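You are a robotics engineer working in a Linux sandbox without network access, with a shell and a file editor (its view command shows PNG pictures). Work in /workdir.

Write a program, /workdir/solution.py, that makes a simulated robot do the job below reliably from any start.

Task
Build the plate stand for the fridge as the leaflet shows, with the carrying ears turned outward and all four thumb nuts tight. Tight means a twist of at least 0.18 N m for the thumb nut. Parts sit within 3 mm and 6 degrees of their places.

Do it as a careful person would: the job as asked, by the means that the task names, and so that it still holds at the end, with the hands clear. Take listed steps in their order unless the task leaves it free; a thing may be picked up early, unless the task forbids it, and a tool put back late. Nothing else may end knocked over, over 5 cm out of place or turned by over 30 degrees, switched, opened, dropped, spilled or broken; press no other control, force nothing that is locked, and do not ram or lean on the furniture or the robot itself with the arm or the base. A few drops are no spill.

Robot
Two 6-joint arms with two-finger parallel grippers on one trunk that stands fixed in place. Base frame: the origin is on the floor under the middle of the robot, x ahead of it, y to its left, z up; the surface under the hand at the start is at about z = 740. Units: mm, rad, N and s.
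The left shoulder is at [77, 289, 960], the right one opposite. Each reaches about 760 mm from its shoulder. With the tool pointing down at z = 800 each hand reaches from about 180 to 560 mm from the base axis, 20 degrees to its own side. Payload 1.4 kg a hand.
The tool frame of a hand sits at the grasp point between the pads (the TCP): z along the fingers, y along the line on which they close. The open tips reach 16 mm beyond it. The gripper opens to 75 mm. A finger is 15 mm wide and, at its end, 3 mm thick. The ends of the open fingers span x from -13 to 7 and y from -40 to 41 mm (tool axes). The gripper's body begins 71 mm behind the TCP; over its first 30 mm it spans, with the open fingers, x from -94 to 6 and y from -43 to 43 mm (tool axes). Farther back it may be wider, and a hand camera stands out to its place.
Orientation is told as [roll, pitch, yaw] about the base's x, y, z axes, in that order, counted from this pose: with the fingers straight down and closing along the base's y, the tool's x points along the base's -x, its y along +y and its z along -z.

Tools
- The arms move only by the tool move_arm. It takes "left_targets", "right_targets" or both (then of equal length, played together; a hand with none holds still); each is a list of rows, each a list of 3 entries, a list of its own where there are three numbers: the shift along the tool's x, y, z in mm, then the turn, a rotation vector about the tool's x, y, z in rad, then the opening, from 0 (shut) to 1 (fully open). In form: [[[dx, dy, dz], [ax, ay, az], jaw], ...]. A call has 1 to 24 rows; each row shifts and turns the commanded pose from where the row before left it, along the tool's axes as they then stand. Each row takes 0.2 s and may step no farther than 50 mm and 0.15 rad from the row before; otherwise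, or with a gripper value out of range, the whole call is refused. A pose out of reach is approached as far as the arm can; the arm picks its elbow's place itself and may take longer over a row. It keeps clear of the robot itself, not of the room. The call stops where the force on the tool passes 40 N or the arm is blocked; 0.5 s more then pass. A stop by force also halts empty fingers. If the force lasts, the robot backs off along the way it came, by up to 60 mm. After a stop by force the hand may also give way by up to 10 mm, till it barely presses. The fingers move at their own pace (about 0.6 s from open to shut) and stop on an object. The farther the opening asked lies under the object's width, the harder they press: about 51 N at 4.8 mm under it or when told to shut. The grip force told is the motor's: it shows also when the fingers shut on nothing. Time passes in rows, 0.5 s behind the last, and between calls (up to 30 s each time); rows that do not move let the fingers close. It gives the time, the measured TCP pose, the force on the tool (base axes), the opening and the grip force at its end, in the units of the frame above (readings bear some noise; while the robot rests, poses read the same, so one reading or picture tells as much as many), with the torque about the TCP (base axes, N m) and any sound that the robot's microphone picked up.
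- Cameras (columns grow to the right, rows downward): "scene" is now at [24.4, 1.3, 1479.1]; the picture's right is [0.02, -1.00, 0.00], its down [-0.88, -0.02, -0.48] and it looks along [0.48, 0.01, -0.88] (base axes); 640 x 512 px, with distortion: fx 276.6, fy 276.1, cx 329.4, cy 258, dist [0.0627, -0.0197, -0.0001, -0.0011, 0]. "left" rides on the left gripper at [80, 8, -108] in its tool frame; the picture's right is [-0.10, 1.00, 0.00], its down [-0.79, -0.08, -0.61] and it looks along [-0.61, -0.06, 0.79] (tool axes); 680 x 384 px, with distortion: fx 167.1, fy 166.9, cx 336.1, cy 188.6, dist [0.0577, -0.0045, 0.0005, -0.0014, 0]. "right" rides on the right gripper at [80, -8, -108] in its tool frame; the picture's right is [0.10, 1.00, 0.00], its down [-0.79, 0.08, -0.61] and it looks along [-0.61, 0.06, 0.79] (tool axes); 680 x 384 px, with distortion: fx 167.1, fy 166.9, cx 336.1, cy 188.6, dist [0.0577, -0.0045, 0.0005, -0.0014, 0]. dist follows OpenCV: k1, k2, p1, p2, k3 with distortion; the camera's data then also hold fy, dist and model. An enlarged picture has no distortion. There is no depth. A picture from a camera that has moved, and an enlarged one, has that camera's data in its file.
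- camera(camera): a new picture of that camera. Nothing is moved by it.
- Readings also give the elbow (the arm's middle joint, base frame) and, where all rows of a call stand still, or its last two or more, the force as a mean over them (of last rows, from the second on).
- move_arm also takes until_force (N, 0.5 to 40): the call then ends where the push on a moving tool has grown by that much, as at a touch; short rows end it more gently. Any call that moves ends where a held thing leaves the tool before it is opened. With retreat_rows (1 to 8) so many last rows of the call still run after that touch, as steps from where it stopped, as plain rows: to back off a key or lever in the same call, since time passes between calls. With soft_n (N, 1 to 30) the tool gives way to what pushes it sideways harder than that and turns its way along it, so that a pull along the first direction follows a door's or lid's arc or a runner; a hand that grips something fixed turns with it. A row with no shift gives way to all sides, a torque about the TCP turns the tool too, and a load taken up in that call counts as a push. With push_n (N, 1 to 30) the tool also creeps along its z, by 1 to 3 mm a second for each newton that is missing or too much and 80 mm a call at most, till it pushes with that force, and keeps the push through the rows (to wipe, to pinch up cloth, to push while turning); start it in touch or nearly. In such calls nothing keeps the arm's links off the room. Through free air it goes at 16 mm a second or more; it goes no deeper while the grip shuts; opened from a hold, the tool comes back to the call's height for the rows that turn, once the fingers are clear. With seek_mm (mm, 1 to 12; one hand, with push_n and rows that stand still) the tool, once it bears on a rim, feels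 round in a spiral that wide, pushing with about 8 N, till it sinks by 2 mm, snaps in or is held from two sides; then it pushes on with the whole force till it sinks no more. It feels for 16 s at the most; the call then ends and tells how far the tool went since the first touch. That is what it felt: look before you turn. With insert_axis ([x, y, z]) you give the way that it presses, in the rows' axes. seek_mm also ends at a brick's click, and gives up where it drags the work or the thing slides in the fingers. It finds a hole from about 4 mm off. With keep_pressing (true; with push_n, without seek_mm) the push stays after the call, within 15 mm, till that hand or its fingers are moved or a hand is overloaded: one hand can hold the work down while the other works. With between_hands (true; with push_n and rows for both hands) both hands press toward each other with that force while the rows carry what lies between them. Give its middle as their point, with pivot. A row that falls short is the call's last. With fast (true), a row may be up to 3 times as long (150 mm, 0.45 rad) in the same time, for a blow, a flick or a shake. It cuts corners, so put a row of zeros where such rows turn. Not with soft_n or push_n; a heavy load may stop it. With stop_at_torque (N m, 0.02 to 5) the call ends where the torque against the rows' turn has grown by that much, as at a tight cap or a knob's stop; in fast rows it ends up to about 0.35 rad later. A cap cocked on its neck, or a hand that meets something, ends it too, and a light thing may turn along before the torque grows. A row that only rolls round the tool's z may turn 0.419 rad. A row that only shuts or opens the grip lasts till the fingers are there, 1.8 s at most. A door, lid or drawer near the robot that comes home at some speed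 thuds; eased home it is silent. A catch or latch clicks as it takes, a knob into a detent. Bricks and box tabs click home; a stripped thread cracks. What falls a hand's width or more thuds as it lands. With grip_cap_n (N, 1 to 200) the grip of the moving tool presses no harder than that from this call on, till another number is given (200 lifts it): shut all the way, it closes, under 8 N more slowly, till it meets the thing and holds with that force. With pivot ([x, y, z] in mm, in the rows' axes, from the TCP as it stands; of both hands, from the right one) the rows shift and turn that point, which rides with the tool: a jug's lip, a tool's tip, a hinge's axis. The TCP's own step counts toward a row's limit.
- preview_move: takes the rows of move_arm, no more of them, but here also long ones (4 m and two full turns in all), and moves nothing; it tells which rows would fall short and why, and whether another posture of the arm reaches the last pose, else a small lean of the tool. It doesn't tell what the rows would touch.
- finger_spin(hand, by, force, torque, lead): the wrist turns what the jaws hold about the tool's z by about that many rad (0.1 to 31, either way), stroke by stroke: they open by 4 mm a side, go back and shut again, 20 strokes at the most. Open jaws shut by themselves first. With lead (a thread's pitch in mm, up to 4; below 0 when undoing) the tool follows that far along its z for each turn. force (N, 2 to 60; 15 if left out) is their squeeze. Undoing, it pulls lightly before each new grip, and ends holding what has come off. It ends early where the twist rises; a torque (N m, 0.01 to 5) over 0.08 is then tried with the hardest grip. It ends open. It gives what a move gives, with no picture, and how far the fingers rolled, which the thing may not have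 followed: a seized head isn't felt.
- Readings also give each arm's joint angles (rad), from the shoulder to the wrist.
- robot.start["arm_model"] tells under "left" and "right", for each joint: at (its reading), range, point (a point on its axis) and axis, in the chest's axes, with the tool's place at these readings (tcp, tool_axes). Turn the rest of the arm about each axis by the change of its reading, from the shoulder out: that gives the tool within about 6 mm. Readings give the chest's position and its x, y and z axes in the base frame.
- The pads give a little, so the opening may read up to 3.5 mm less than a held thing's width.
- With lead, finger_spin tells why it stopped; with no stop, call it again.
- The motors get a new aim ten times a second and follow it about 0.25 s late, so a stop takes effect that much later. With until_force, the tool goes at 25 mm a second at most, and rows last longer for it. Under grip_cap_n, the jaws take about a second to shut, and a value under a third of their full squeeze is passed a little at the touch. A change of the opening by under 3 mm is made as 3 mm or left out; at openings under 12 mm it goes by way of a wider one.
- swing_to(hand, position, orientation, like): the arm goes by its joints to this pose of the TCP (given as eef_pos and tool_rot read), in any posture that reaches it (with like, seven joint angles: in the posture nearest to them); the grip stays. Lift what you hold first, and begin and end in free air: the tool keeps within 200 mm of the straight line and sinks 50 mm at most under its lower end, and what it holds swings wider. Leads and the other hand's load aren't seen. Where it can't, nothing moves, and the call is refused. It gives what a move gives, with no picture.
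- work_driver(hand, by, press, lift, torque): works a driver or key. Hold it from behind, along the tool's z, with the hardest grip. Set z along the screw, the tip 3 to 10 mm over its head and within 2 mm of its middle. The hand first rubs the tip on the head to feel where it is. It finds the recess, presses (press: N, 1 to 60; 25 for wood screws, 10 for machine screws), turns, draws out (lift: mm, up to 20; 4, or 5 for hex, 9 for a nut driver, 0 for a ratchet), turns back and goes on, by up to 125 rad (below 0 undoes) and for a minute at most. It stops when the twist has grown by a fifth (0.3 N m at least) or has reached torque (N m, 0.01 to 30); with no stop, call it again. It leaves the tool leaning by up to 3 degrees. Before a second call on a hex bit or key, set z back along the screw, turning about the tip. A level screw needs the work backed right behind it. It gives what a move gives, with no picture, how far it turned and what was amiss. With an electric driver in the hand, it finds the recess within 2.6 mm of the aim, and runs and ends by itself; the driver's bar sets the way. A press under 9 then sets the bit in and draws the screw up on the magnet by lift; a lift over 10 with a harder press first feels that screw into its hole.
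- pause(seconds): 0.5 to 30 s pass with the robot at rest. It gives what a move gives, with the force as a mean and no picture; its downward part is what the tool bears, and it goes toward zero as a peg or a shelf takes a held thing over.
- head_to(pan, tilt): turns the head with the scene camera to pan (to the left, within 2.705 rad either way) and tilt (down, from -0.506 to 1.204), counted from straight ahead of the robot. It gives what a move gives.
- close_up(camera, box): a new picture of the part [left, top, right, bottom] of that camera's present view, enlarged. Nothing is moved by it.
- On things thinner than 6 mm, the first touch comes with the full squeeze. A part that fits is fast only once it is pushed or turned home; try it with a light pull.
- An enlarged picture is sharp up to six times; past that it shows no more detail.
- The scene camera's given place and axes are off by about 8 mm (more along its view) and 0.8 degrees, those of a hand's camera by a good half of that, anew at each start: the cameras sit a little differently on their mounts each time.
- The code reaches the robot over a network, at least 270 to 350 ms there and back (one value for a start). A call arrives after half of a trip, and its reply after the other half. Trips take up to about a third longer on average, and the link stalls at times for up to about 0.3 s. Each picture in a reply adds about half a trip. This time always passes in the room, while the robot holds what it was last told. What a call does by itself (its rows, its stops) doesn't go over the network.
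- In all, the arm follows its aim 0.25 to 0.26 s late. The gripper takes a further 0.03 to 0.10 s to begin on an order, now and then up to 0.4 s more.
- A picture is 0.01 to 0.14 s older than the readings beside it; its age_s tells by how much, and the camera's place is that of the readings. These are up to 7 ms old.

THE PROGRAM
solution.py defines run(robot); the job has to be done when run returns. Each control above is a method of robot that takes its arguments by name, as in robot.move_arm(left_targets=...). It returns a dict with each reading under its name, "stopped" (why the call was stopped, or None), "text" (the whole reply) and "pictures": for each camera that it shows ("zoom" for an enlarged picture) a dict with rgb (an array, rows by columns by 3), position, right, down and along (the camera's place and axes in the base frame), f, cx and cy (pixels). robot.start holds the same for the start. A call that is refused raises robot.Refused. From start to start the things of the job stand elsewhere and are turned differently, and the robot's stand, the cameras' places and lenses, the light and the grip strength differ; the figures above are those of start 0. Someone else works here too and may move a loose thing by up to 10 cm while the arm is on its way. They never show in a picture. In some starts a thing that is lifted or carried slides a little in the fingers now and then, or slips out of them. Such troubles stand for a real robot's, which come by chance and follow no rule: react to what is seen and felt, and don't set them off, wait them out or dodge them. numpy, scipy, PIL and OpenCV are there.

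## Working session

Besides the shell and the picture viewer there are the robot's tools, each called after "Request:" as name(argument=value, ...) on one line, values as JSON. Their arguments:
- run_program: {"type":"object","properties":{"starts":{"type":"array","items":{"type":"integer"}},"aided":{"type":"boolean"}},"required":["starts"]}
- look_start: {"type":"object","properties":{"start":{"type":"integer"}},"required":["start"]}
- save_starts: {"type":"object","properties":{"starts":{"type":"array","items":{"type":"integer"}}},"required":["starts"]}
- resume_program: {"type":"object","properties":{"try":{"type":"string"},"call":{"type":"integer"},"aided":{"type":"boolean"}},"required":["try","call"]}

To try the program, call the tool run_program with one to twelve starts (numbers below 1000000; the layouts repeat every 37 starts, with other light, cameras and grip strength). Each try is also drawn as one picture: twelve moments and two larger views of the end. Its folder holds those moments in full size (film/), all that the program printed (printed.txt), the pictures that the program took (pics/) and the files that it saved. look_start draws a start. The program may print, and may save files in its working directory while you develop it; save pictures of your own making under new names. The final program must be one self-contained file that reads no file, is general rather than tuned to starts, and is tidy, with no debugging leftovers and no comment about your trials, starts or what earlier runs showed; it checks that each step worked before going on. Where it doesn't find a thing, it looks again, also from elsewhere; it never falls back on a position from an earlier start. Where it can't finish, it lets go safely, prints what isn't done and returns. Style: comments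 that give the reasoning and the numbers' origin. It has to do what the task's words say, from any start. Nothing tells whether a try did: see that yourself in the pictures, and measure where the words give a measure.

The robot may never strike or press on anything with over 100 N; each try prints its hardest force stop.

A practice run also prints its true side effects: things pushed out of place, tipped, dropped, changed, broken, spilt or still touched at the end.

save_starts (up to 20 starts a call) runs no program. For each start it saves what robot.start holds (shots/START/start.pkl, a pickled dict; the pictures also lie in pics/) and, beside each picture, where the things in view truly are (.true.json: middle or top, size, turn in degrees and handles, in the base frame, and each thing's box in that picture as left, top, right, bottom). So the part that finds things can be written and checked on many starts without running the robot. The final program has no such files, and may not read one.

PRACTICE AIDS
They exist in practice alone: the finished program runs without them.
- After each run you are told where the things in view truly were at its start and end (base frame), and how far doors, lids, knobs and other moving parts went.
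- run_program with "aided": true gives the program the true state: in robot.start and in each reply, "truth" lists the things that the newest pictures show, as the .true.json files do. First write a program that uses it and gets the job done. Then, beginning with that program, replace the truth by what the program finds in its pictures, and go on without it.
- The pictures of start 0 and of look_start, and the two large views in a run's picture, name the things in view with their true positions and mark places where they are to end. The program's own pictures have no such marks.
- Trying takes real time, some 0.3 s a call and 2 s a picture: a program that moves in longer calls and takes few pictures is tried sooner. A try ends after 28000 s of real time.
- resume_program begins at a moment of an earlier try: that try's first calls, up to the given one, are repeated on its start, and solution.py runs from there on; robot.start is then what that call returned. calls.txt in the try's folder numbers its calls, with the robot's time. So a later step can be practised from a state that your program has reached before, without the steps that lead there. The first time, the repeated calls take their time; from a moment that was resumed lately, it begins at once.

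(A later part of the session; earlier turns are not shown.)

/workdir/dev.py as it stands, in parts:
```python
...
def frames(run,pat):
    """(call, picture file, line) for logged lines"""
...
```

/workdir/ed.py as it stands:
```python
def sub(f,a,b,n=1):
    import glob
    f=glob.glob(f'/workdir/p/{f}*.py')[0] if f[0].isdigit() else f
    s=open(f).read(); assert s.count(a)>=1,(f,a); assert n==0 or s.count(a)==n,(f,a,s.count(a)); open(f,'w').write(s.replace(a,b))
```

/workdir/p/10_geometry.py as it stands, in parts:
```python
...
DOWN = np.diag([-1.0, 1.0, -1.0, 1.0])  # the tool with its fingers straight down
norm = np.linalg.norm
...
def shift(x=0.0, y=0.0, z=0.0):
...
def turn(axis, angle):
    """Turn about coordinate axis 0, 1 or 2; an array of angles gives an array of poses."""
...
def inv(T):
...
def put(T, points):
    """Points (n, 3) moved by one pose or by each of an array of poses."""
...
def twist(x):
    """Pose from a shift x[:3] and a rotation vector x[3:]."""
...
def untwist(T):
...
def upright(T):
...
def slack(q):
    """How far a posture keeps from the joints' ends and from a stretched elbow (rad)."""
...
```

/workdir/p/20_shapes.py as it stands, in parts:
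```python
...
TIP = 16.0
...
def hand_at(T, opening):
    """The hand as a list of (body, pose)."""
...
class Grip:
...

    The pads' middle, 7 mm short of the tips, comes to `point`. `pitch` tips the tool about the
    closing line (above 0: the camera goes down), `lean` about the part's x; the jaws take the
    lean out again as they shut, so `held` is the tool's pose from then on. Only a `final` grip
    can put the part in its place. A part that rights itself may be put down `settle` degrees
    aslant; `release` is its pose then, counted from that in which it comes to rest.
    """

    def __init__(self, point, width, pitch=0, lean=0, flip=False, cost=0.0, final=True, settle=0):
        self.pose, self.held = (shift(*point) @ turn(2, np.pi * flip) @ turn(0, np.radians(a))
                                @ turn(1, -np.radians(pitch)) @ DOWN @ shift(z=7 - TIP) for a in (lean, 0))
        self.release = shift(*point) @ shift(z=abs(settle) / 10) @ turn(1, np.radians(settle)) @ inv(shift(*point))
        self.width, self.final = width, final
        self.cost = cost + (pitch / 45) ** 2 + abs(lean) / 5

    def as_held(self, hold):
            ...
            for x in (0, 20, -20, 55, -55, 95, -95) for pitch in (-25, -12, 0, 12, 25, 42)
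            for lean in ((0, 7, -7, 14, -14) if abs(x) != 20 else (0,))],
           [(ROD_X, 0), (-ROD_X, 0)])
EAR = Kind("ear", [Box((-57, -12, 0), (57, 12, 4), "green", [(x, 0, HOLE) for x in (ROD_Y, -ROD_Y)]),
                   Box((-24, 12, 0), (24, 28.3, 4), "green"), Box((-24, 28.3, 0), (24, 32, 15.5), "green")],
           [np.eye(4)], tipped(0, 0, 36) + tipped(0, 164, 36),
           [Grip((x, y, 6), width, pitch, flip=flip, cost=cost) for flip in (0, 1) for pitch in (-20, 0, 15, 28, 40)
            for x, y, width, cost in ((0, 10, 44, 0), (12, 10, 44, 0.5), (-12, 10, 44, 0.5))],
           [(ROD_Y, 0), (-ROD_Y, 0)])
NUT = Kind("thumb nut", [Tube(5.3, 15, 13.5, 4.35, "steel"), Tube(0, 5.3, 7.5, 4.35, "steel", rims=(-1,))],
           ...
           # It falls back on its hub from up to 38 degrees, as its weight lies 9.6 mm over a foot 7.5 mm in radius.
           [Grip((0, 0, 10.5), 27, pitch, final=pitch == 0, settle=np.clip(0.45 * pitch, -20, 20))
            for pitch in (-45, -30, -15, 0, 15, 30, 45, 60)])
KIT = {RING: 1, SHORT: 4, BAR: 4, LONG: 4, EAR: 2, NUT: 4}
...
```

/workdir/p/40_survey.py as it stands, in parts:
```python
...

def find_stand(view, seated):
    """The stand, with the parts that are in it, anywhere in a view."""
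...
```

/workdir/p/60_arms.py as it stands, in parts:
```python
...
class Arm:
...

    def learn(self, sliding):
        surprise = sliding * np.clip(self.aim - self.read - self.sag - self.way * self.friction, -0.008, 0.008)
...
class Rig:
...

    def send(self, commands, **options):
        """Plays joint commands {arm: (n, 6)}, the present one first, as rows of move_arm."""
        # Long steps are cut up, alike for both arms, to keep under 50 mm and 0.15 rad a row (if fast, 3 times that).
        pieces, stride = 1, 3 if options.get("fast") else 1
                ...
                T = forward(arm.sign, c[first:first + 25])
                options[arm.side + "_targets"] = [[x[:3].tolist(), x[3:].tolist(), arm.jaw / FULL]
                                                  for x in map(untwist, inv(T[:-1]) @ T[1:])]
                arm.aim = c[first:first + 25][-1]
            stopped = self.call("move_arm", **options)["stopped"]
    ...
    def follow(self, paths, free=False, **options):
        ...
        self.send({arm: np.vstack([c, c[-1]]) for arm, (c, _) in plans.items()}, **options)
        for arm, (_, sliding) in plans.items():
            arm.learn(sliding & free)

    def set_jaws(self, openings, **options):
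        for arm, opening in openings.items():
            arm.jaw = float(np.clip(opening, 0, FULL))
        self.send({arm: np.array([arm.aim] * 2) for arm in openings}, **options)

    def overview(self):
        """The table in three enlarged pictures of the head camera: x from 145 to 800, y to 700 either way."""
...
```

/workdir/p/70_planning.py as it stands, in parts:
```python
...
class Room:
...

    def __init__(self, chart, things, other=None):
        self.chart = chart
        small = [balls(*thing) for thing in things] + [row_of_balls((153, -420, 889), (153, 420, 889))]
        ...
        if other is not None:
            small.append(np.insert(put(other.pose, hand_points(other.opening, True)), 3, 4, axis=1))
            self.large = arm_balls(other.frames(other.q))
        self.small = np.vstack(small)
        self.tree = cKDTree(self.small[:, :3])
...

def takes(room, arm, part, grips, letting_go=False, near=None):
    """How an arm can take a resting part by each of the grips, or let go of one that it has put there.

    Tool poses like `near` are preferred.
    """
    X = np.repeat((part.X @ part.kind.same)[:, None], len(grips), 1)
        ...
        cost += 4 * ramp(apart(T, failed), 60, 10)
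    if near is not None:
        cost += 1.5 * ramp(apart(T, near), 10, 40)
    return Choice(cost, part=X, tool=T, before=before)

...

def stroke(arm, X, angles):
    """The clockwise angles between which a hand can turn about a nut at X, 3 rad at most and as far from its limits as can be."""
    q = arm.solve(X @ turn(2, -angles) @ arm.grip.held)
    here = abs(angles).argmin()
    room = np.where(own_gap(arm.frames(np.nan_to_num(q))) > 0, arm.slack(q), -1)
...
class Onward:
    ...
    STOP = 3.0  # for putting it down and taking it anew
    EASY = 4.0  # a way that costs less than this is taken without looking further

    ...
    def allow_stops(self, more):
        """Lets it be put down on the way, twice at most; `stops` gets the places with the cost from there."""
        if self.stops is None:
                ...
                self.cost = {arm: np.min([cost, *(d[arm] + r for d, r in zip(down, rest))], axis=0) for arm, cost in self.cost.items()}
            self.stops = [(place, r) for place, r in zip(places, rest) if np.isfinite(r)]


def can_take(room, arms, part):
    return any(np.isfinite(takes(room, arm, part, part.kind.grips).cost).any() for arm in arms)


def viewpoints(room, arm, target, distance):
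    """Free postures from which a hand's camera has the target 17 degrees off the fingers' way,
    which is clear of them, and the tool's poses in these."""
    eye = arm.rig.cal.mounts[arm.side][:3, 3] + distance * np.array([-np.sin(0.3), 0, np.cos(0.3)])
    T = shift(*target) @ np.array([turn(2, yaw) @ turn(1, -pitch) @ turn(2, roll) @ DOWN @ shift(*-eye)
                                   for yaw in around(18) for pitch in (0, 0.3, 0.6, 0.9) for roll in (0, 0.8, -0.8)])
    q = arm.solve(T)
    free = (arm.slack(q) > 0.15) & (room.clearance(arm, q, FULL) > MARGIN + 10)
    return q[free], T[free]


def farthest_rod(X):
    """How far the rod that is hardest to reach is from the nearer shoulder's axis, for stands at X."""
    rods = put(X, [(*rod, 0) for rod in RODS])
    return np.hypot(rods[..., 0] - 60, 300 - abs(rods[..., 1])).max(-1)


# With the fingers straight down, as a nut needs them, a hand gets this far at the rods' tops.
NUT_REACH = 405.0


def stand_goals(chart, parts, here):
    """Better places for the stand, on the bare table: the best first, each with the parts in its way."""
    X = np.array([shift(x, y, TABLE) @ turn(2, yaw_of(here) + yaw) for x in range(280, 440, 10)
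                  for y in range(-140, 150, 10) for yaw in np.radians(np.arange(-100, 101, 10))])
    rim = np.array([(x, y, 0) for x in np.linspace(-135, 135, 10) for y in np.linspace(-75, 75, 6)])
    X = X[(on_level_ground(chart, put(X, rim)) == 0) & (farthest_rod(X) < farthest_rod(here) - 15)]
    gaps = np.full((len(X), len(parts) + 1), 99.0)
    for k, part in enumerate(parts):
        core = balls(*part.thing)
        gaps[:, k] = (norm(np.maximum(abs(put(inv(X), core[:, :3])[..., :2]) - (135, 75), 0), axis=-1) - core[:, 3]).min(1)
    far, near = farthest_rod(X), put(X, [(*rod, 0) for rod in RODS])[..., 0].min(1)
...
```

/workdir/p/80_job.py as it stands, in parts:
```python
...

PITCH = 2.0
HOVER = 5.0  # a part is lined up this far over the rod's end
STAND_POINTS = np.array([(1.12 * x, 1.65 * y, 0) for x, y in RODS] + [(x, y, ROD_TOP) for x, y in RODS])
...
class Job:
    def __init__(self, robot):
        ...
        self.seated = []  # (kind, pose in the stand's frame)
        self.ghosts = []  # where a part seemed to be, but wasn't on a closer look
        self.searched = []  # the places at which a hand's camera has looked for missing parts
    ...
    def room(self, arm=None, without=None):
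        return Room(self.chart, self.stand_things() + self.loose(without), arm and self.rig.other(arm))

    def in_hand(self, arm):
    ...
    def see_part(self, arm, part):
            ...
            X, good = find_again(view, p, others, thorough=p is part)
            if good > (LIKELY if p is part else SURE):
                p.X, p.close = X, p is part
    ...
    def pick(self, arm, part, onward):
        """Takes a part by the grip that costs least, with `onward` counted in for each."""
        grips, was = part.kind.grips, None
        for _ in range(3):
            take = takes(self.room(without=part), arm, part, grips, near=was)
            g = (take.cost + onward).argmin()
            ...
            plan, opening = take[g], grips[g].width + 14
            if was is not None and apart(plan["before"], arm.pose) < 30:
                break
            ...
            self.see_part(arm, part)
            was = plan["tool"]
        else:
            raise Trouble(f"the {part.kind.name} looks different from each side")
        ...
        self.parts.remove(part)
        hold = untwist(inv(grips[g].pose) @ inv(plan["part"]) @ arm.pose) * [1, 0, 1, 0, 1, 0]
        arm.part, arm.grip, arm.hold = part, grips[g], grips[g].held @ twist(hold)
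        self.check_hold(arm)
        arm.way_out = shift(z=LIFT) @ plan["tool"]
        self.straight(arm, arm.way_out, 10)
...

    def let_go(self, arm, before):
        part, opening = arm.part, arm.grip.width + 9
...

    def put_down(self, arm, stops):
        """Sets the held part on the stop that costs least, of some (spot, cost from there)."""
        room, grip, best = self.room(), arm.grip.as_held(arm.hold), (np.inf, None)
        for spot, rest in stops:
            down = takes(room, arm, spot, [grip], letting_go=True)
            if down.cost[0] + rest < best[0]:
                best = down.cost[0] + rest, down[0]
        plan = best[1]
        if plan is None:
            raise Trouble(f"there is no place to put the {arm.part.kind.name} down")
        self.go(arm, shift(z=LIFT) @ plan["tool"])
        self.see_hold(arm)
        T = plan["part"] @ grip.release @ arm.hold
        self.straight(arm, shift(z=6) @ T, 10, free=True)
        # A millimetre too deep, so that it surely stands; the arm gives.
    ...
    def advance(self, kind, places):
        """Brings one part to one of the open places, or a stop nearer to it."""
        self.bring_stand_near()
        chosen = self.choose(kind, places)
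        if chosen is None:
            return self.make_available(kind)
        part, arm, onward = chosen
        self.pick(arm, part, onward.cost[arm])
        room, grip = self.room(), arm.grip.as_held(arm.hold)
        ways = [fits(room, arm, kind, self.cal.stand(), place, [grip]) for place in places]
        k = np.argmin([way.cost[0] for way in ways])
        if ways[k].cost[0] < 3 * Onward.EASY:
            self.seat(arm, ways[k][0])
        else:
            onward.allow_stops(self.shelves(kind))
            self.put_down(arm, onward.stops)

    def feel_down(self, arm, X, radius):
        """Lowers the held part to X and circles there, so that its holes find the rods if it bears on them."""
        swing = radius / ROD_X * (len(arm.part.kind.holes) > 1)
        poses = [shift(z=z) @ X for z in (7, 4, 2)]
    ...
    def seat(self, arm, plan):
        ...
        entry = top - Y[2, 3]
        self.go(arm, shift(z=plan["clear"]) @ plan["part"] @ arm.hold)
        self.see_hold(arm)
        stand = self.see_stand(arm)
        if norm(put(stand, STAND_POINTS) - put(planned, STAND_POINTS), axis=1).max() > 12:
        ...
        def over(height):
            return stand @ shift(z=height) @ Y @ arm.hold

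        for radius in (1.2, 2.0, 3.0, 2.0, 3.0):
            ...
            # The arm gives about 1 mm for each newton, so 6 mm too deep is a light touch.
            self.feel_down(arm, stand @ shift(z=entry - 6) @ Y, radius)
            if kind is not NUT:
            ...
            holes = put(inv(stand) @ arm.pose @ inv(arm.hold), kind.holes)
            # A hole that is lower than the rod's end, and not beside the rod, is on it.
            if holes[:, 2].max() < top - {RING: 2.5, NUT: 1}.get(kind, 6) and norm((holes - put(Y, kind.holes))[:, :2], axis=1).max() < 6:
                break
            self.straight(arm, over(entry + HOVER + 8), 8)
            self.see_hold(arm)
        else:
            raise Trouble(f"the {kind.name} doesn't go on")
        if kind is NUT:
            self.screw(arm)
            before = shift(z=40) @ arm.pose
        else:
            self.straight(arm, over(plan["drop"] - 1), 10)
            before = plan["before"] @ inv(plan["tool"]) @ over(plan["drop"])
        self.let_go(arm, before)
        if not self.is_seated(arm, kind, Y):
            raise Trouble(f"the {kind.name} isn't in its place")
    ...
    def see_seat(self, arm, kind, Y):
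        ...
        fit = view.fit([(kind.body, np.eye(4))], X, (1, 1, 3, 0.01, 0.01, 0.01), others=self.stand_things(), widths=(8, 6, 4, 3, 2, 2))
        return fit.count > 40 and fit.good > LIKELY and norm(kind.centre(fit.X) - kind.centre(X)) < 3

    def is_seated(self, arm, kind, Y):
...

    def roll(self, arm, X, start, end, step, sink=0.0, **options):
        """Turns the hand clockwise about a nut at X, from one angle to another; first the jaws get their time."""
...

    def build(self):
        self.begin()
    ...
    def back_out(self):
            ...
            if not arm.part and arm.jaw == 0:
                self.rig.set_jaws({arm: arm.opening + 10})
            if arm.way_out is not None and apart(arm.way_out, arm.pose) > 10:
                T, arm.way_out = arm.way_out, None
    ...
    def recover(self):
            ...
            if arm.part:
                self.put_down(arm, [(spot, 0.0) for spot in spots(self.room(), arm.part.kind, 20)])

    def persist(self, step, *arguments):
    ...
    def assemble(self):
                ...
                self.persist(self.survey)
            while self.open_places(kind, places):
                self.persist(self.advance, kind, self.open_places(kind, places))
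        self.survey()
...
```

View /workdir/tmp/m.jpg

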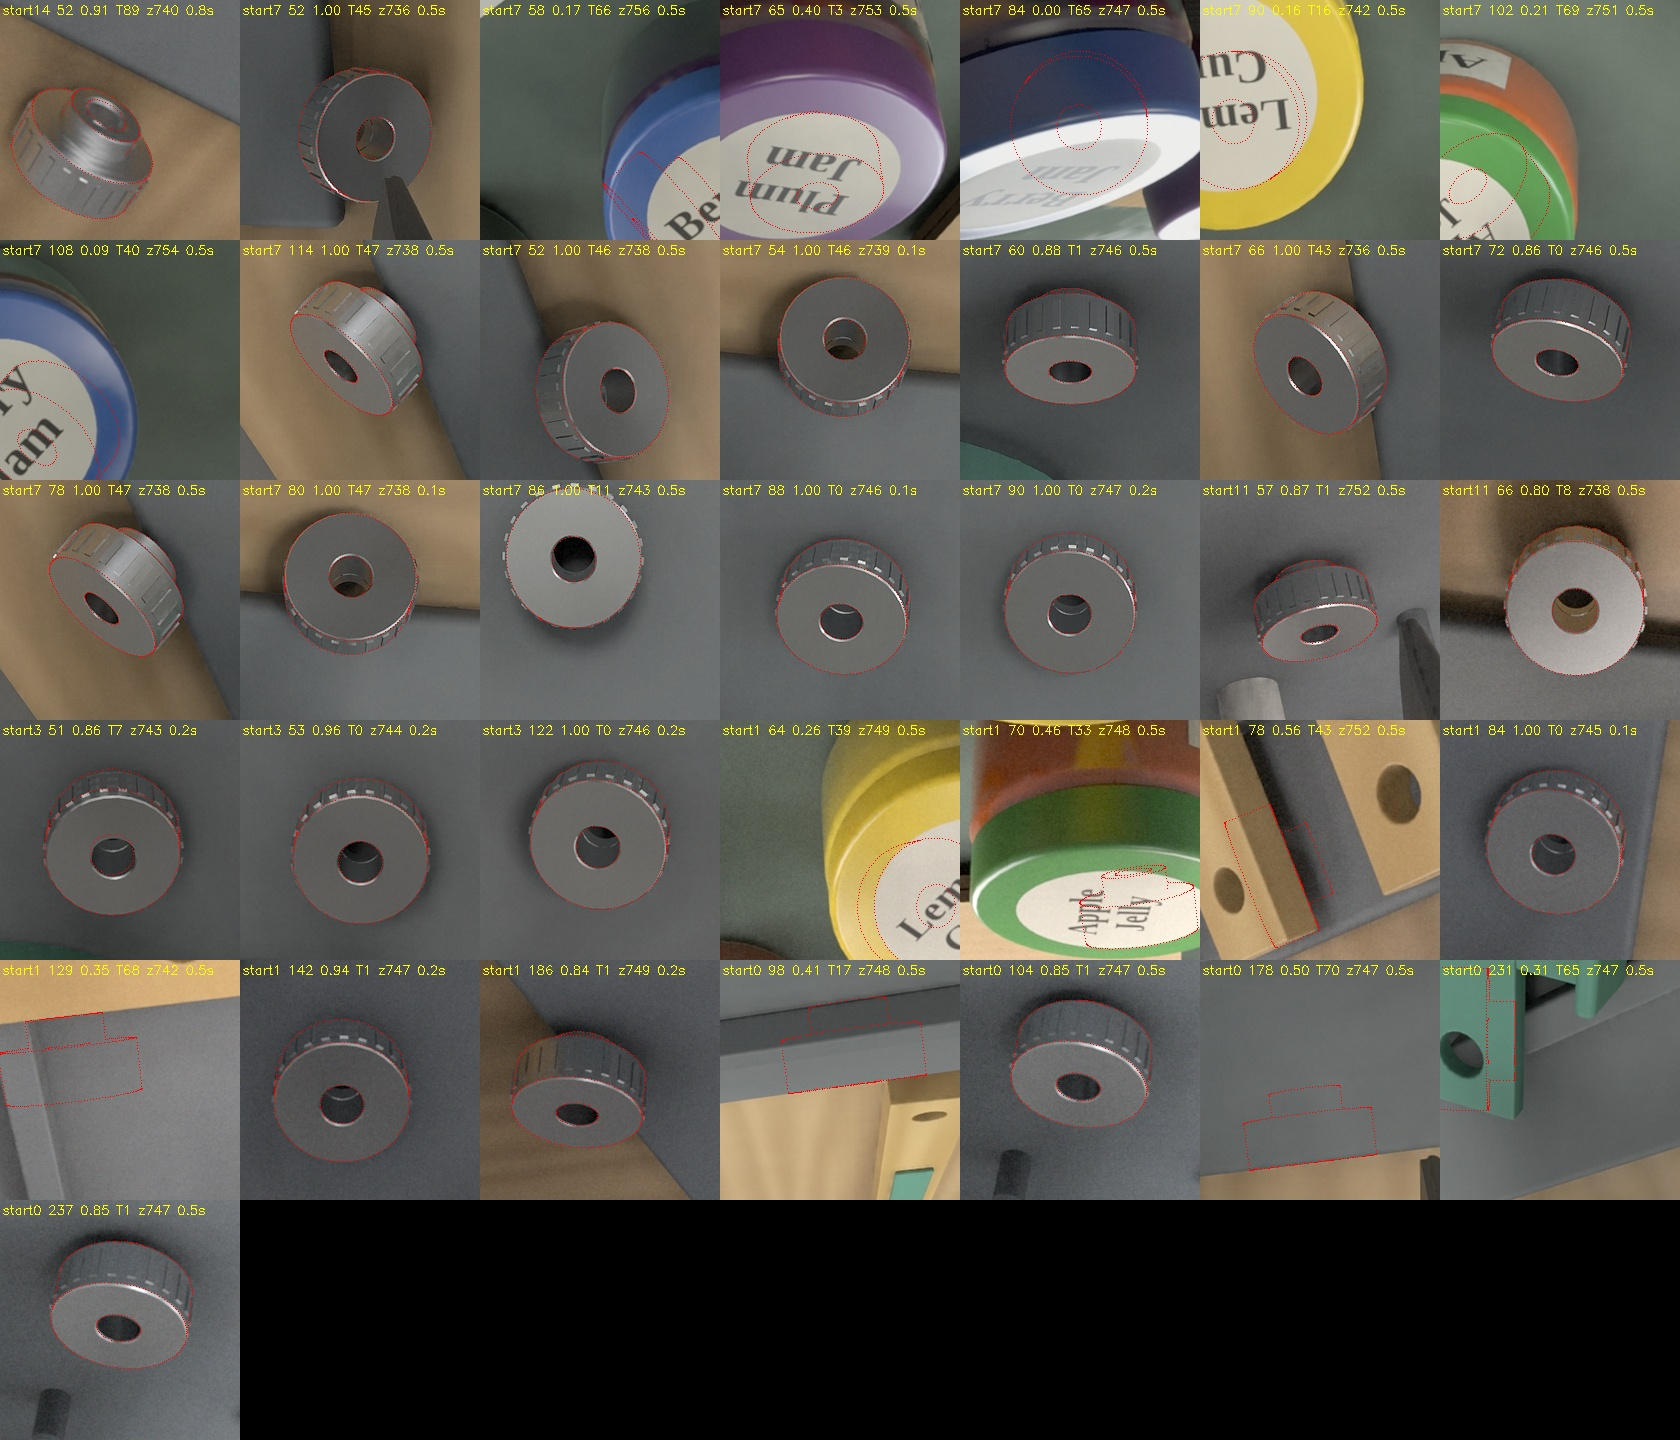

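```bash
cd /workdir; cp -r p p_bak1; python3 - <<'E'
exec(open('ed.py').read())
# ---- grips
sub('20','''    closing line (above 0: the camera goes down), `lean` about the part's x; the jaws take the
    lean out again as they shut, so `held` is the tool's pose from then on. Only a `final` grip
    can put the part in its place. A part that rights itself may be put down `settle` degrees
    aslant; `release` is its pose then, counted from that in which it comes to rest.
    """

    def __init__(self, point, width, pitch=0, lean=0, flip=False, cost=0.0, final=True, settle=0):
        self.pose, self.held = (shift(*point) @ turn(2, np.pi * flip) @ turn(0, np.radians(a))
                                @ turn(1, -np.radians(pitch)) @ DOWN @ shift(z=7 - TIP) for a in (lean, 0))
''','''    closing line (above 0: the camera goes down). `side` (180: from below) and `lean` turn it
    about the part's x; the jaws take the lean out again as they shut, so `held` is the tool's
    pose from then on. Only a `final` grip can put the part in its place. A part that rights
    itself may be put down `settle` degrees aslant; `release` is its pose then, counted from
    that in which it comes to rest.
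    """

    def __init__(self, point, width, pitch=0, lean=0, side=0, flip=False, cost=0.0, final=True, settle=0):
        self.pose, self.held = (shift(*point) @ turn(2, np.pi * flip) @ turn(0, np.radians(side + a))
                                @ turn(1, -np.radians(pitch)) @ DOWN @ shift(z=7 - TIP) for a in (lean, 0))
''')
sub('20','self.width, self.final = width, final\n','self.width, self.final = width, final and not side\n')
sub('20','''            for lean in ((0, 7, -7, 14, -14) if abs(x) != 20 else (0,))],
''','''            for lean in ((0, 7, -7, 14, -14) if abs(x) != 20 else (0,))]
           + [Grip((x, y, z), width, pitch, lean, side, cost=abs(x) / 100) for x in (65, -65, 95, -95) for pitch in (-25, 0, 20, 42)
              for y, z, width, side, leans in ((0, 1.5, 24, 180, (0, 10, -10)), (-5, 5, 10, 90, (0,)), (5, 5, 10, -90, (0,))) for lean in leans],
''')
sub('20','''           [Grip((x, y, 6), width, pitch, flip=flip, cost=cost) for flip in (0, 1) for pitch in (-20, 0, 15, 28, 40)
            for x, y, width, cost in ((0, 10, 44, 0), (12, 10, 44, 0.5), (-12, 10, 44, 0.5))],
''','''           [Grip((x, 10, z), 44, pitch, side=side, flip=flip, cost=abs(x) / 24) for flip in (0, 1) for pitch in (-20, 0, 15, 28, 40)
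            for x, z, side in ((0, 6, 0), (12, 6, 0), (-12, 6, 0), (14, -3, 180), (-14, -3, 180))],
''')
sub('20','''           [Grip((0, 0, 10.5), 27, pitch, final=pitch == 0, settle=np.clip(0.45 * pitch, -20, 20))
            for pitch in (-45, -30, -15, 0, 15, 30, 45, 60)])''','''           [Grip((0, 0, 11), 27, pitch, final=pitch == 0, settle=np.clip(0.45 * pitch, -20, 20))
            for pitch in (0, -15, 15, -30, 30, -45, 45, -60, 60, -75, 75, -90, 90)]
           + [Grip((0, 0, 7), 27, pitch, side=180) for pitch in range(-75, 76, 25)])''')
# ---- arms
sub('60','''    def learn(self, sliding):''','''    def has_strayed(self):
        """In free air, whether it lies farther from its command than friction allows."""
        return (abs(self.aim - self.read - self.sag) > self.friction + 0.012).any()

    def learn(self, sliding):''')
sub('60','''    def send(self, commands, **options):
        """Plays joint commands {arm: (n, 6)}, the present one first, as rows of move_arm."""
''','''    def send(self, commands, jaws=None, **options):
        """Plays joint commands {arm: (n, 6)}, the present one first, as rows of move_arm.

        `jaws` are the openings on the way to each further command, if they change.
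        """
''')
sub('60','''                options[arm.side + "_targets"] = [[x[:3].tolist(), x[3:].tolist(), arm.jaw / FULL]
                                                  for x in map(untwist, inv(T[:-1]) @ T[1:])]
''','''                options[arm.side + "_targets"] = rows = []
                for x, mark in zip(map(untwist, inv(T[:-1]) @ T[1:]), marks[first:]):
                    if jaws is not None:
                        arm.jaw = float(jaws[min(int(mark), len(jaws) - 1)])
                    rows.append([x[:3].tolist(), x[3:].tolist(), arm.jaw / FULL])
''')
sub('60','''        for arm, (_, sliding) in plans.items():
            arm.learn(sliding & free)
''','''        for arm, (_, sliding) in plans.items():
            if free and arm.has_strayed():
                # The robot has changed a row, to keep clear of itself; the next rows would count from elsewhere.
                arm.in_step = False
                self.get_in_step(arm)
                self.follow({arm: arm.sweep(paths[arm][-1:])})
            else:
                arm.learn(sliding & free)
''')
# ---- planning
sub('70','''    def __init__(self, chart, things, other=None):
        self.chart = chart''','''    def __init__(self, chart, things, other=None, posture=None):
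        self.chart = chart''')
sub('70','''            small.append(np.insert(put(other.pose, hand_points(other.opening, True)), 3, 4, axis=1))
            self.large = arm_balls(other.frames(other.q))
''','''            frames = other.frames(other.q if posture is None else posture)
            small.append(np.insert(put(frames[3], hand_points(other.opening, True)), 3, 4 if posture is None else 0, axis=1))
            self.large = arm_balls(frames)
''')
sub('70','''def takes(room, arm, part, grips, letting_go=False, near=None):
    """How an arm can take a resting part by each of the grips, or let go of one that it has put there.

    Tool poses like `near` are preferred.
    """''','''def takes(room, arm, part, grips, letting_go=False, tried=()):
    """How an arm can take a resting part by each of the grips, or let go of one that it has put there.

    The more tool poses have been `tried` for a look, the more one like the last is preferred.
    """''')
sub('70','''    if near is not None:
        cost += 1.5 * ramp(apart(T, near), 10, 40)
''','''    if tried:
        cost += 1.5 * len(tried) ** 2 * ramp(apart(T, tried[-1]), 10, 40)
''')
sub('70','''def stroke(arm, X, angles):
    """The clockwise angles between which a hand can turn about a nut at X, 3 rad at most and as far from its limits as can be."""
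    q = arm.solve(X @ turn(2, -angles) @ arm.grip.held)
''','''def rolling(arm, X, start, end, step, sink=0.0):
    """Postures that turn a hand clockwise about a nut at X, from one angle to another, as it sinks by so many mm."""
    shares = eased(abs(end - start) / step)
    path = arm.solve(np.array([shift(z=-s * sink) @ X @ turn(2, -start - s * (end - start)) @ NUT.grips[0].held for s in shares]))
    if np.isnan(path).any():
        raise Trouble(f"the {arm.side} hand can't turn the nut")
    return path


def stroke(arm, X):
    """The clockwise angles between which a hand can turn about a nut at X, 3 rad at most and as far from its limits as can be."""
    angles = np.arange(-3.2, 3.21, 0.1)
    q = arm.solve(X @ turn(2, -angles) @ NUT.grips[0].held)
''')
sub('70','''    EASY = 4.0''','''    HAND_OVER = 9.0  # for passing it to the other hand in the air
    EASY = 4.0''')
sub('70','''        """Lets it be put down on the way, twice at most; `stops` gets the places with the cost from there."""''',
'''        """Lets it be put down on the way, twice at most, or handed over; `stops` gets the places with the cost from there."""''')
sub('70','''            self.stops = [(place, r) for place, r in zip(places, rest) if np.isfinite(r)]
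''','''            self.stops = [(place, r) for place, r in zip(places, rest) if np.isfinite(r)]
            self.in_one_hand = self.cost
            self.cost = {arm: np.minimum(self.cost[arm], self.HAND_OVER + self.cost[arm.rig.other(arm)].min()) for arm in self.arms}


def meeting(chart, things, giver, onward):
    """Where in the air one hand can pass its part to the other, for which each grip costs `onward`.

    Tells the part's pose there, the taking grip, and the taker's pose in the part's frame.
    """
    taker, kind = giver.rig.other(giver), giver.part.kind
    turns = np.tile(np.eye(4), (1500, 1, 1))
    turns[:, :3, :3] = Rotation.random(len(turns), random_state=0).as_matrix()
    X = np.concatenate([shift(x, y, z) @ turns @ shift(*-kind.middle) for x in (330, 430) for y in (-70, 0, 70) for z in (1010, 1090)])

    def reach(arm, T):
        return np.minimum(arm.slack(arm.solve(T)), arm.slack(arm.solve(T @ shift(z=-BACK))))

    ease = reach(giver, X @ giver.hold)
    X, ease, options = X[ease > 0.12], ease[ease > 0.12], []
    for g in onward.argsort()[:24]:
        grip = kind.grips[g]
        for hold in kind.same @ grip.pose:
            # Each hand has to be clear of the other, with the open one anywhere on its way in or out.
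            gap = min(hand_gap(put(inv(a) @ b @ shift(z=-back), hand_points(wide + 10, True)), narrow).min() for back in (0, 12, 30)
                      for a, b, narrow, wide in ((giver.hold, hold, giver.grip.width, grip.width), (hold, giver.hold, grip.width, giver.grip.width)))
            if gap > 4 and np.isfinite(onward[g]):
                both = np.minimum(ease, reach(taker, X @ hold))
                options += [(onward[g] + grip.cost + 3 * ramp(gap, 12, 4) + 4 * ramp(both[k], 0.5, 0), X[k], grip, hold)
                            for k in np.argsort(-both)[:8] if both[k] > 0.12]
    for _, pose, grip, hold in sorted(options, key=lambda option: option[0])[:200]:
        qa, qb = (arm.solve(pose @ h @ np.array([np.eye(4), shift(z=-BACK)])) for arm, h in ((giver, giver.hold), (taker, hold)))
        room = Room(chart, things)
        if min(room.clearance(giver, qa, FULL, giver.load).min(), room.clearance(taker, qb, FULL).min()) > MARGIN + 5 \\
                and Room(chart, [], giver, qa[0]).clearance(taker, qb, grip.width + 10).min() > 2:
            return pose, grip, hold
    raise Trouble(f"the {kind.name} can't be passed from hand to hand")
''')
# ---- vision
sub('40','''def find_stand(view, seated):''','''def find_in_air(view, kind, X, others):
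    """A part that the other hand holds out, near X."""
    scale = view.scale(kind.centre(X))
    step = view.slide([(kind.body, X)], int(min(14 * scale, 100)))[1]
    fits = [view.fit([(kind.body, np.eye(4))], start, (5, 5, 5, 0.04, 0.04, 0.04), X, others=others, widths=(14, 11, 8, 6, 4, 3, 2, 2))
            for start in (X, shift(*view.camera[:3, :2] @ step / scale) @ X)]
    return max(fits, key=lambda fit: fit.explained)


def find_stand(view, seated):''')
# ---- job
sub('80','PITCH = 2.0\n','PITCH = 1.25  # of the rods\' M8 thread\n')
sub('80','''        self.ghosts = []  #''','''        self.started = None  # the place of a nut that is on its rod, but not yet tight
        self.ghosts = []  #''')
sub('80','''        return Room(self.chart, self.stand_things() + self.loose(without), arm and self.rig.other(arm))
''','''        other = arm and self.rig.other(arm)
        return Room(self.chart, self.stand_things() + self.loose(without) + (self.in_hand(other) if arm else []), other)
''')
sub('80','''            if good > (LIKELY if p is part else SURE):''','''            if good > (SURE if p is not part else SEEN if p.kind is NUT else LIKELY):''')
sub('80','''        grips, was = part.kind.grips, None
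        for _ in range(3):
            take = takes(self.room(without=part), arm, part, grips, near=was)''','''        grips, tried = part.kind.grips, []
        for _ in range(5):
            take = takes(self.room(without=part), arm, part, grips, tried=tried)''')
sub('80','if was is not None and apart','if tried and apart')
sub('80','            was = plan["tool"]\n','            tried.append(plan["tool"])\n')
sub('80','''        hold = untwist(inv(grips[g].pose) @ inv(plan["part"]) @ arm.pose) * [1, 0, 1, 0, 1, 0]
        arm.part, arm.grip, arm.hold = part, grips[g], grips[g].held @ twist(hold)
        self.check_hold(arm)
''','''        self.has_taken(arm, part, grips[g], plan["tool"])
''')
sub('80','''    def let_go(self, arm, before):''','''    def has_taken(self, arm, part, grip, aimed):
        """Notes how a part is held: the jaws centre it and set it square, but leave the hand's other errors."""
        arm.part, arm.grip = part, grip
        arm.hold = grip.held @ twist(untwist(inv(aimed) @ arm.pose) * [1, 0, 1, 0, 1, 0])
        self.check_hold(arm)

    def hand_over(self, giver, onward):
        """Passes a part to the other hand in the air; that turns it over if need be."""
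        taker, part = self.rig.other(giver), giver.part
        X, grip, hold = meeting(self.chart, self.stand_things() + self.loose(), giver, onward)
        self.go(giver, X @ giver.hold)
        giver.way_out = None
        self.see_hold(giver)
        X = giver.pose @ inv(giver.hold)
        self.travel(taker, X @ hold @ shift(z=-BACK), grip.width + 14)
        for back in (25, 0):
            view = self.rig.look(taker, put(X, part.kind.corners), 130)
            fit = find_in_air(view, part.kind, X, hand_at(giver.pose, giver.opening))
            if fit.good < LIKELY:
                raise Trouble(f"the {taker.side} hand doesn't see the {part.kind.name} that is held out")
            X = fit.X
            self.straight(taker, X @ hold @ shift(z=-back), 8, free=back > 0)
        self.rig.set_jaws({taker: 0})
        self.has_taken(taker, part, grip, X @ hold)
        taker.way_out = None
        self.let_go(giver, giver.pose @ shift(z=-BACK))
        self.see_hold(taker)

    def let_go(self, arm, before):''')
sub('80','''    def put_down(self, arm, stops):
        """Sets the held part on the stop that costs least, of some (spot, cost from there)."""
        room, grip, best = self.room(), arm.grip.as_held(arm.hold), (np.inf, None)
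        for spot, rest in stops:
            down = takes(room, arm, spot, [grip], letting_go=True)
            if down.cost[0] + rest < best[0]:
                best = down.cost[0] + rest, down[0]
        plan = best[1]
        if plan is None:
            raise Trouble(f"there is no place to put the {arm.part.kind.name} down")
        self.go(arm, shift(z=LIFT) @ plan["tool"])
        self.see_hold(arm)
        T = plan["part"] @ grip.release @ arm.hold
''','''    def best_stop(self, arm, stops):
        """How to put the held part on the stop that costs least, of some (spot, cost from there); or None."""
        room, grip, best = self.room(), arm.grip.as_held(arm.hold), (np.inf, None)
        for spot, rest in stops:
            down = takes(room, arm, spot, [grip], letting_go=True)
            if down.cost[0] + rest < best[0]:
                best = down.cost[0] + rest, down[0]
        return best[1]

    def put_down(self, arm, stops):
        plan = self.best_stop(arm, stops)
        if plan is None:
            raise Trouble(f"there is no place to put the {arm.part.kind.name} down")
        self.go(arm, shift(z=LIFT) @ plan["tool"])
        self.see_hold(arm)
        T = plan["part"] @ arm.grip.release @ arm.hold
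''')
sub('80','''        self.pick(arm, part, onward.cost[arm])
        room, grip = self.room(), arm.grip.as_held(arm.hold)
        ways = [fits(room, arm, kind, self.cal.stand(), place, [grip]) for place in places]
        k = np.argmin([way.cost[0] for way in ways])
        if ways[k].cost[0] < 3 * Onward.EASY:
            self.seat(arm, ways[k][0])
        else:
            onward.allow_stops(self.shelves(kind))
            self.put_down(arm, onward.stops)
''','''        self.pick(arm, part, onward.cost[arm])
        for _ in range(2):
            room, grip = self.room(), arm.grip.as_held(arm.hold)
            way = min((fits(room, arm, kind, self.cal.stand(), place, [grip]) for place in places), key=lambda way: way.cost[0])
            if way.cost[0] < 3 * Onward.EASY:
                return self.seat(arm, way[0])
            onward.allow_stops(self.shelves(kind))
            if self.best_stop(arm, onward.stops):
                break
            self.hand_over(arm, onward.in_one_hand[self.rig.other(arm)])
            arm = self.rig.other(arm)
        self.put_down(arm, onward.stops)
''')
sub('80','''        self.go(arm, shift(z=plan["clear"]) @ plan["part"] @ arm.hold)
''','''        self.go(arm, shift(z=plan["clear"]) @ plan["part"] @ arm.hold)
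        amend = np.zeros(3)
''')
sub('80','''            return stand @ shift(z=height) @ Y @ arm.hold
''','''            return stand @ shift(*amend) @ shift(z=height) @ Y @ arm.hold
''')
sub('80','self.feel_down(arm, stand @ shift(z=entry - 6) @ Y, radius)','self.feel_down(arm, over(entry - (10 if kind is NUT else 6)) @ inv(arm.hold), radius)')
sub('80','''            # A hole that is lower than the rod's end, and not beside the rod, is on it.
            if holes[:, 2].max() < top - {RING: 2.5, NUT: 1}.get(kind, 6) and norm((holes - put(Y, kind.holes))[:, :2], axis=1).max() < 6:
                break
''','''            # A hole that is lower than the rod's end, and not beside the rod, is on it.
            near = norm((holes - put(Y, kind.holes))[:, :2], axis=1).max() < 6
            if near and holes[:, 2].max() < top - {RING: 2.5, NUT: 3.5}.get(kind, 6):
                break
            if near and kind in (SHORT, LONG, NUT):
                # It bears on the rod's end. That tells its distance from the camera better than its size does.
                ray = holes[0] - (inv(stand) @ self.cal.camera(arm.side, arm.read))[:3, 3]
                amend = ray * np.clip(holes[0, 2] - top, -2, 5) / min(ray[2], -0.6 * norm(ray))
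''')
sub('80','''        if kind is NUT:
            self.screw(arm)
            before = shift(z=40) @ arm.pose
        else:
            self.straight(arm, over(plan["drop"] - 1), 10)
            before = plan["before"] @ inv(plan["tool"]) @ over(plan["drop"])
        self.let_go(arm, before)
''','''        if kind is NUT:
            self.seated.append((kind, Y))
            self.started, arm.part = Y, None
            return self.screw(arm, arm.pose @ inv(arm.hold))
        self.straight(arm, over(plan["drop"] - 1), 10)
        self.let_go(arm, plan["before"] @ inv(plan["tool"]) @ over(plan["drop"]))
''')
s=open('p/80_job.py').read()
a=s.index('    def roll(self'); b=s.index('    def build(self')
s=s[:a]+'''    # ---- nuts

    def see_nut(self, arm, X):
        """The nut between the fingers anew; it stays upright and turned as X is."""
        view = self.rig.look(arm, put(X, NUT.corners), 130)
        fit = find_held(view, NUT, arm.pose, inv(X) @ arm.pose)
        if fit.good < LIKELY or abs(arm.opening - NUT.grips[0].width) > 4.5:
            raise Trouble("the fingers have lost the nut")
        return shift(*(NUT.centre(fit.X) - NUT.centre(X))) @ X

    def screw(self, arm, X):
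        """Runs the nut at X, which the fingers are on, down its rod and tightens it."""
        X = upright(X)
        arm.way_out = shift(z=45) @ arm.pose
        (first, last), at, wide = stroke(arm, X), 0.0, NUT.grips[0].width + 11
        for count in range(40):
            path, jaws = [], []
            if count:
                back = rolling(arm, X, at, first, 0.4)
                path, jaws, at = [arm.q, *back, back[-1], back[-1]], [wide] * (len(back) + 2) + [0], first
            # The light grip slips when the nut gets home. Leading it down by 1.5 mm makes the thread catch.
            forth = rolling(arm, X, at, last, 0.33, PITCH * (last - at) / (2 * np.pi) + 1.5)
            self.rig.follow({arm: np.vstack([*path, forth])}, jaws=jaws + [0], fast=True, grip_cap_n=10)
            X, at = self.see_nut(arm, X), last
            if self.home(arm, count, X, first, last):
                break
        self.rig.set_jaws({arm: wide}, grip_cap_n=200)
        self.straight(arm, shift(z=45) @ arm.pose, 12)
        self.started, self.searched = None, []

    def screw_anew(self):
        """Takes hold of the nut that has been started, if it is still on its rod, and goes on with it."""
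        Y, grip = self.started, NUT.grips[0]
        rest = [(kind, place) for kind, place in self.seated if place is not Y]
        things = [(STAND.body, self.cal.stand())] + [(kind.body, self.cal.stand() @ place) for kind, place in rest]
        ways = {arm: fits(Room(self.chart, things + self.loose()), arm, NUT, self.cal.stand(), Y, [grip]) for arm in self.arms}
        arm = min(ways, key=lambda arm: ways[arm].cost[0])
        if np.isinf(ways[arm].cost[0]):
            raise Trouble("no hand gets at a nut that isn't tight")
        X = ways[arm][0]["part"]
        self.go(arm, shift(z=36) @ X @ grip.held, grip.width + 11)
        X = shift(z=3) @ self.see_stand(arm) @ inv(self.cal.stand()) @ X
        fit = find_in_air(self.rig.look(arm, put(X, NUT.corners), 130), NUT, X, [])
        if fit.good < SEEN:
            self.seated, self.started = rest, None
            raise Trouble("a nut has come off its rod")
        X = shift(*(NUT.centre(fit.X) - NUT.centre(X))) @ X
        self.approach(arm, X @ grip.held)
        self.rig.set_jaws({arm: 0}, grip_cap_n=10)
        self.screw(arm, X)

    # ---- the whole

'''+s[b:]
open('p/80_job.py','w').write(s)
sub('80','''        self.bring_stand_near()
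        chosen''','''        self.bring_stand_near()
        if self.started is not None:
            return self.screw_anew()
        chosen''')
sub('80','''            while self.open_places(kind, places):
''','''            while self.open_places(kind, places) or self.started is not None:
''')
sub('80','''                self.rig.set_jaws({arm: arm.opening + 10})
''','''                self.rig.set_jaws({arm: max(arm.opening, arm.grip.width if arm.grip else 0) + 10}, grip_cap_n=200)
''')
sub('80','''                self.put_down(arm, [(spot, 0.0) for spot in spots(self.room(), arm.part.kind, 20)])
''','''                self.put_down(arm, [(spot, 0.0) for spot in spots(self.room(), arm.part.kind, 20)] + [(arm.part, 30.0)])
''')
sub('80','''        return fit.count > 40 and fit.good > LIKELY and norm(kind.centre(fit.X) - kind.centre(X)) < 3
''','''        # Besides its play on the rod, a part seems up to 2 mm off along the line of sight.
        off = kind.centre(fit.X) - kind.centre(X)
        return fit.count > 40 and fit.good > LIKELY and norm(off[:2]) < 3.5 and -4 < off[2] < 2.5
''')
E
grep -n "grip_cap" p/*.py | cut -c1-140; cat t_plan.py | head -30
```

```text
p/80_job.py:563:            self.rig.follow({arm: np.vstack([*path, forth])}, jaws=jaws + [0], fast=True, grip_cap_n=10)
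p/80_job.py:567:        self.rig.set_jaws({arm: wide}, grip_cap_n=200)
p/80_job.py:589:        self.rig.set_jaws({arm: 0}, grip_cap_n=10)
p/80_job.py:612:                self.rig.set_jaws({arm: max(arm.opening, arm.grip.width if arm.grip else 0) + 10}, grip_cap_n=200)
exec(open('/workdir/dev.py').read())
K={k.name:k for k in KIT}
class FakeRig:
    def __init__(s):
        st=pickle.load(open('shots/0/start.pkl','rb')); s.state=dict(st)
        s.cal=Calibration({side: inv(read_pose(st, side)) @ frame_of(st['pictures'][side]) for side in SIDES}, None)
        s.arms=[Arm(s,side) for side in SIDES]
def load(s):
    B,parts,ch=pickle.load(open(f'tmp/sv{s}.pkl','rb')); chart=Chart.__new__(Chart); chart.__dict__.update(ch)
    return B,[Part(K[n],X,g) for n,X,g in parts],chart
if __name__=='__main__':
  rig=FakeRig(); arms=rig.arms
  for s in map(int,sys.argv[1:]):
    B,parts,chart=load(s); t0=time.time(); txt=f'{s} far {farthest_rod(B):.0f}'
    for stage in range(3):
        if farthest_rod(B)<NUT_REACH: break
        for n,(goal,blk) in zip(range(25),stand_goals(chart,parts,B)):
            plan=carry_plan(chart,[p.thing for p in parts if p not in blk],[(STAND.body,np.eye(4))],arms,B,goal)
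            if plan: break
        else: txt+=' NO PLAN'; break
        txt+=f' -> #{n} {goal[:2,3]} yaw {np.degrees(yaw_of(goal))%180:.0f} turn {np.degrees(yaw_of(inv(B)@goal)):.0f} far {farthest_rod(goal):.0f} lift {plan[0]} blk {[p.kind.name for p in blk]} pitch {[int(np.degrees(tilt_of(p[0]@DOWN))) for p in plan[1].values()]}'
        B=goal; parts=[p for p in parts if p not in blk]
    print(txt,'t %.1f'%(time.time()-t0),flush=True)
    pickle.dump(B,open(f'tmp/goal{s}.pkl','wb'))
```

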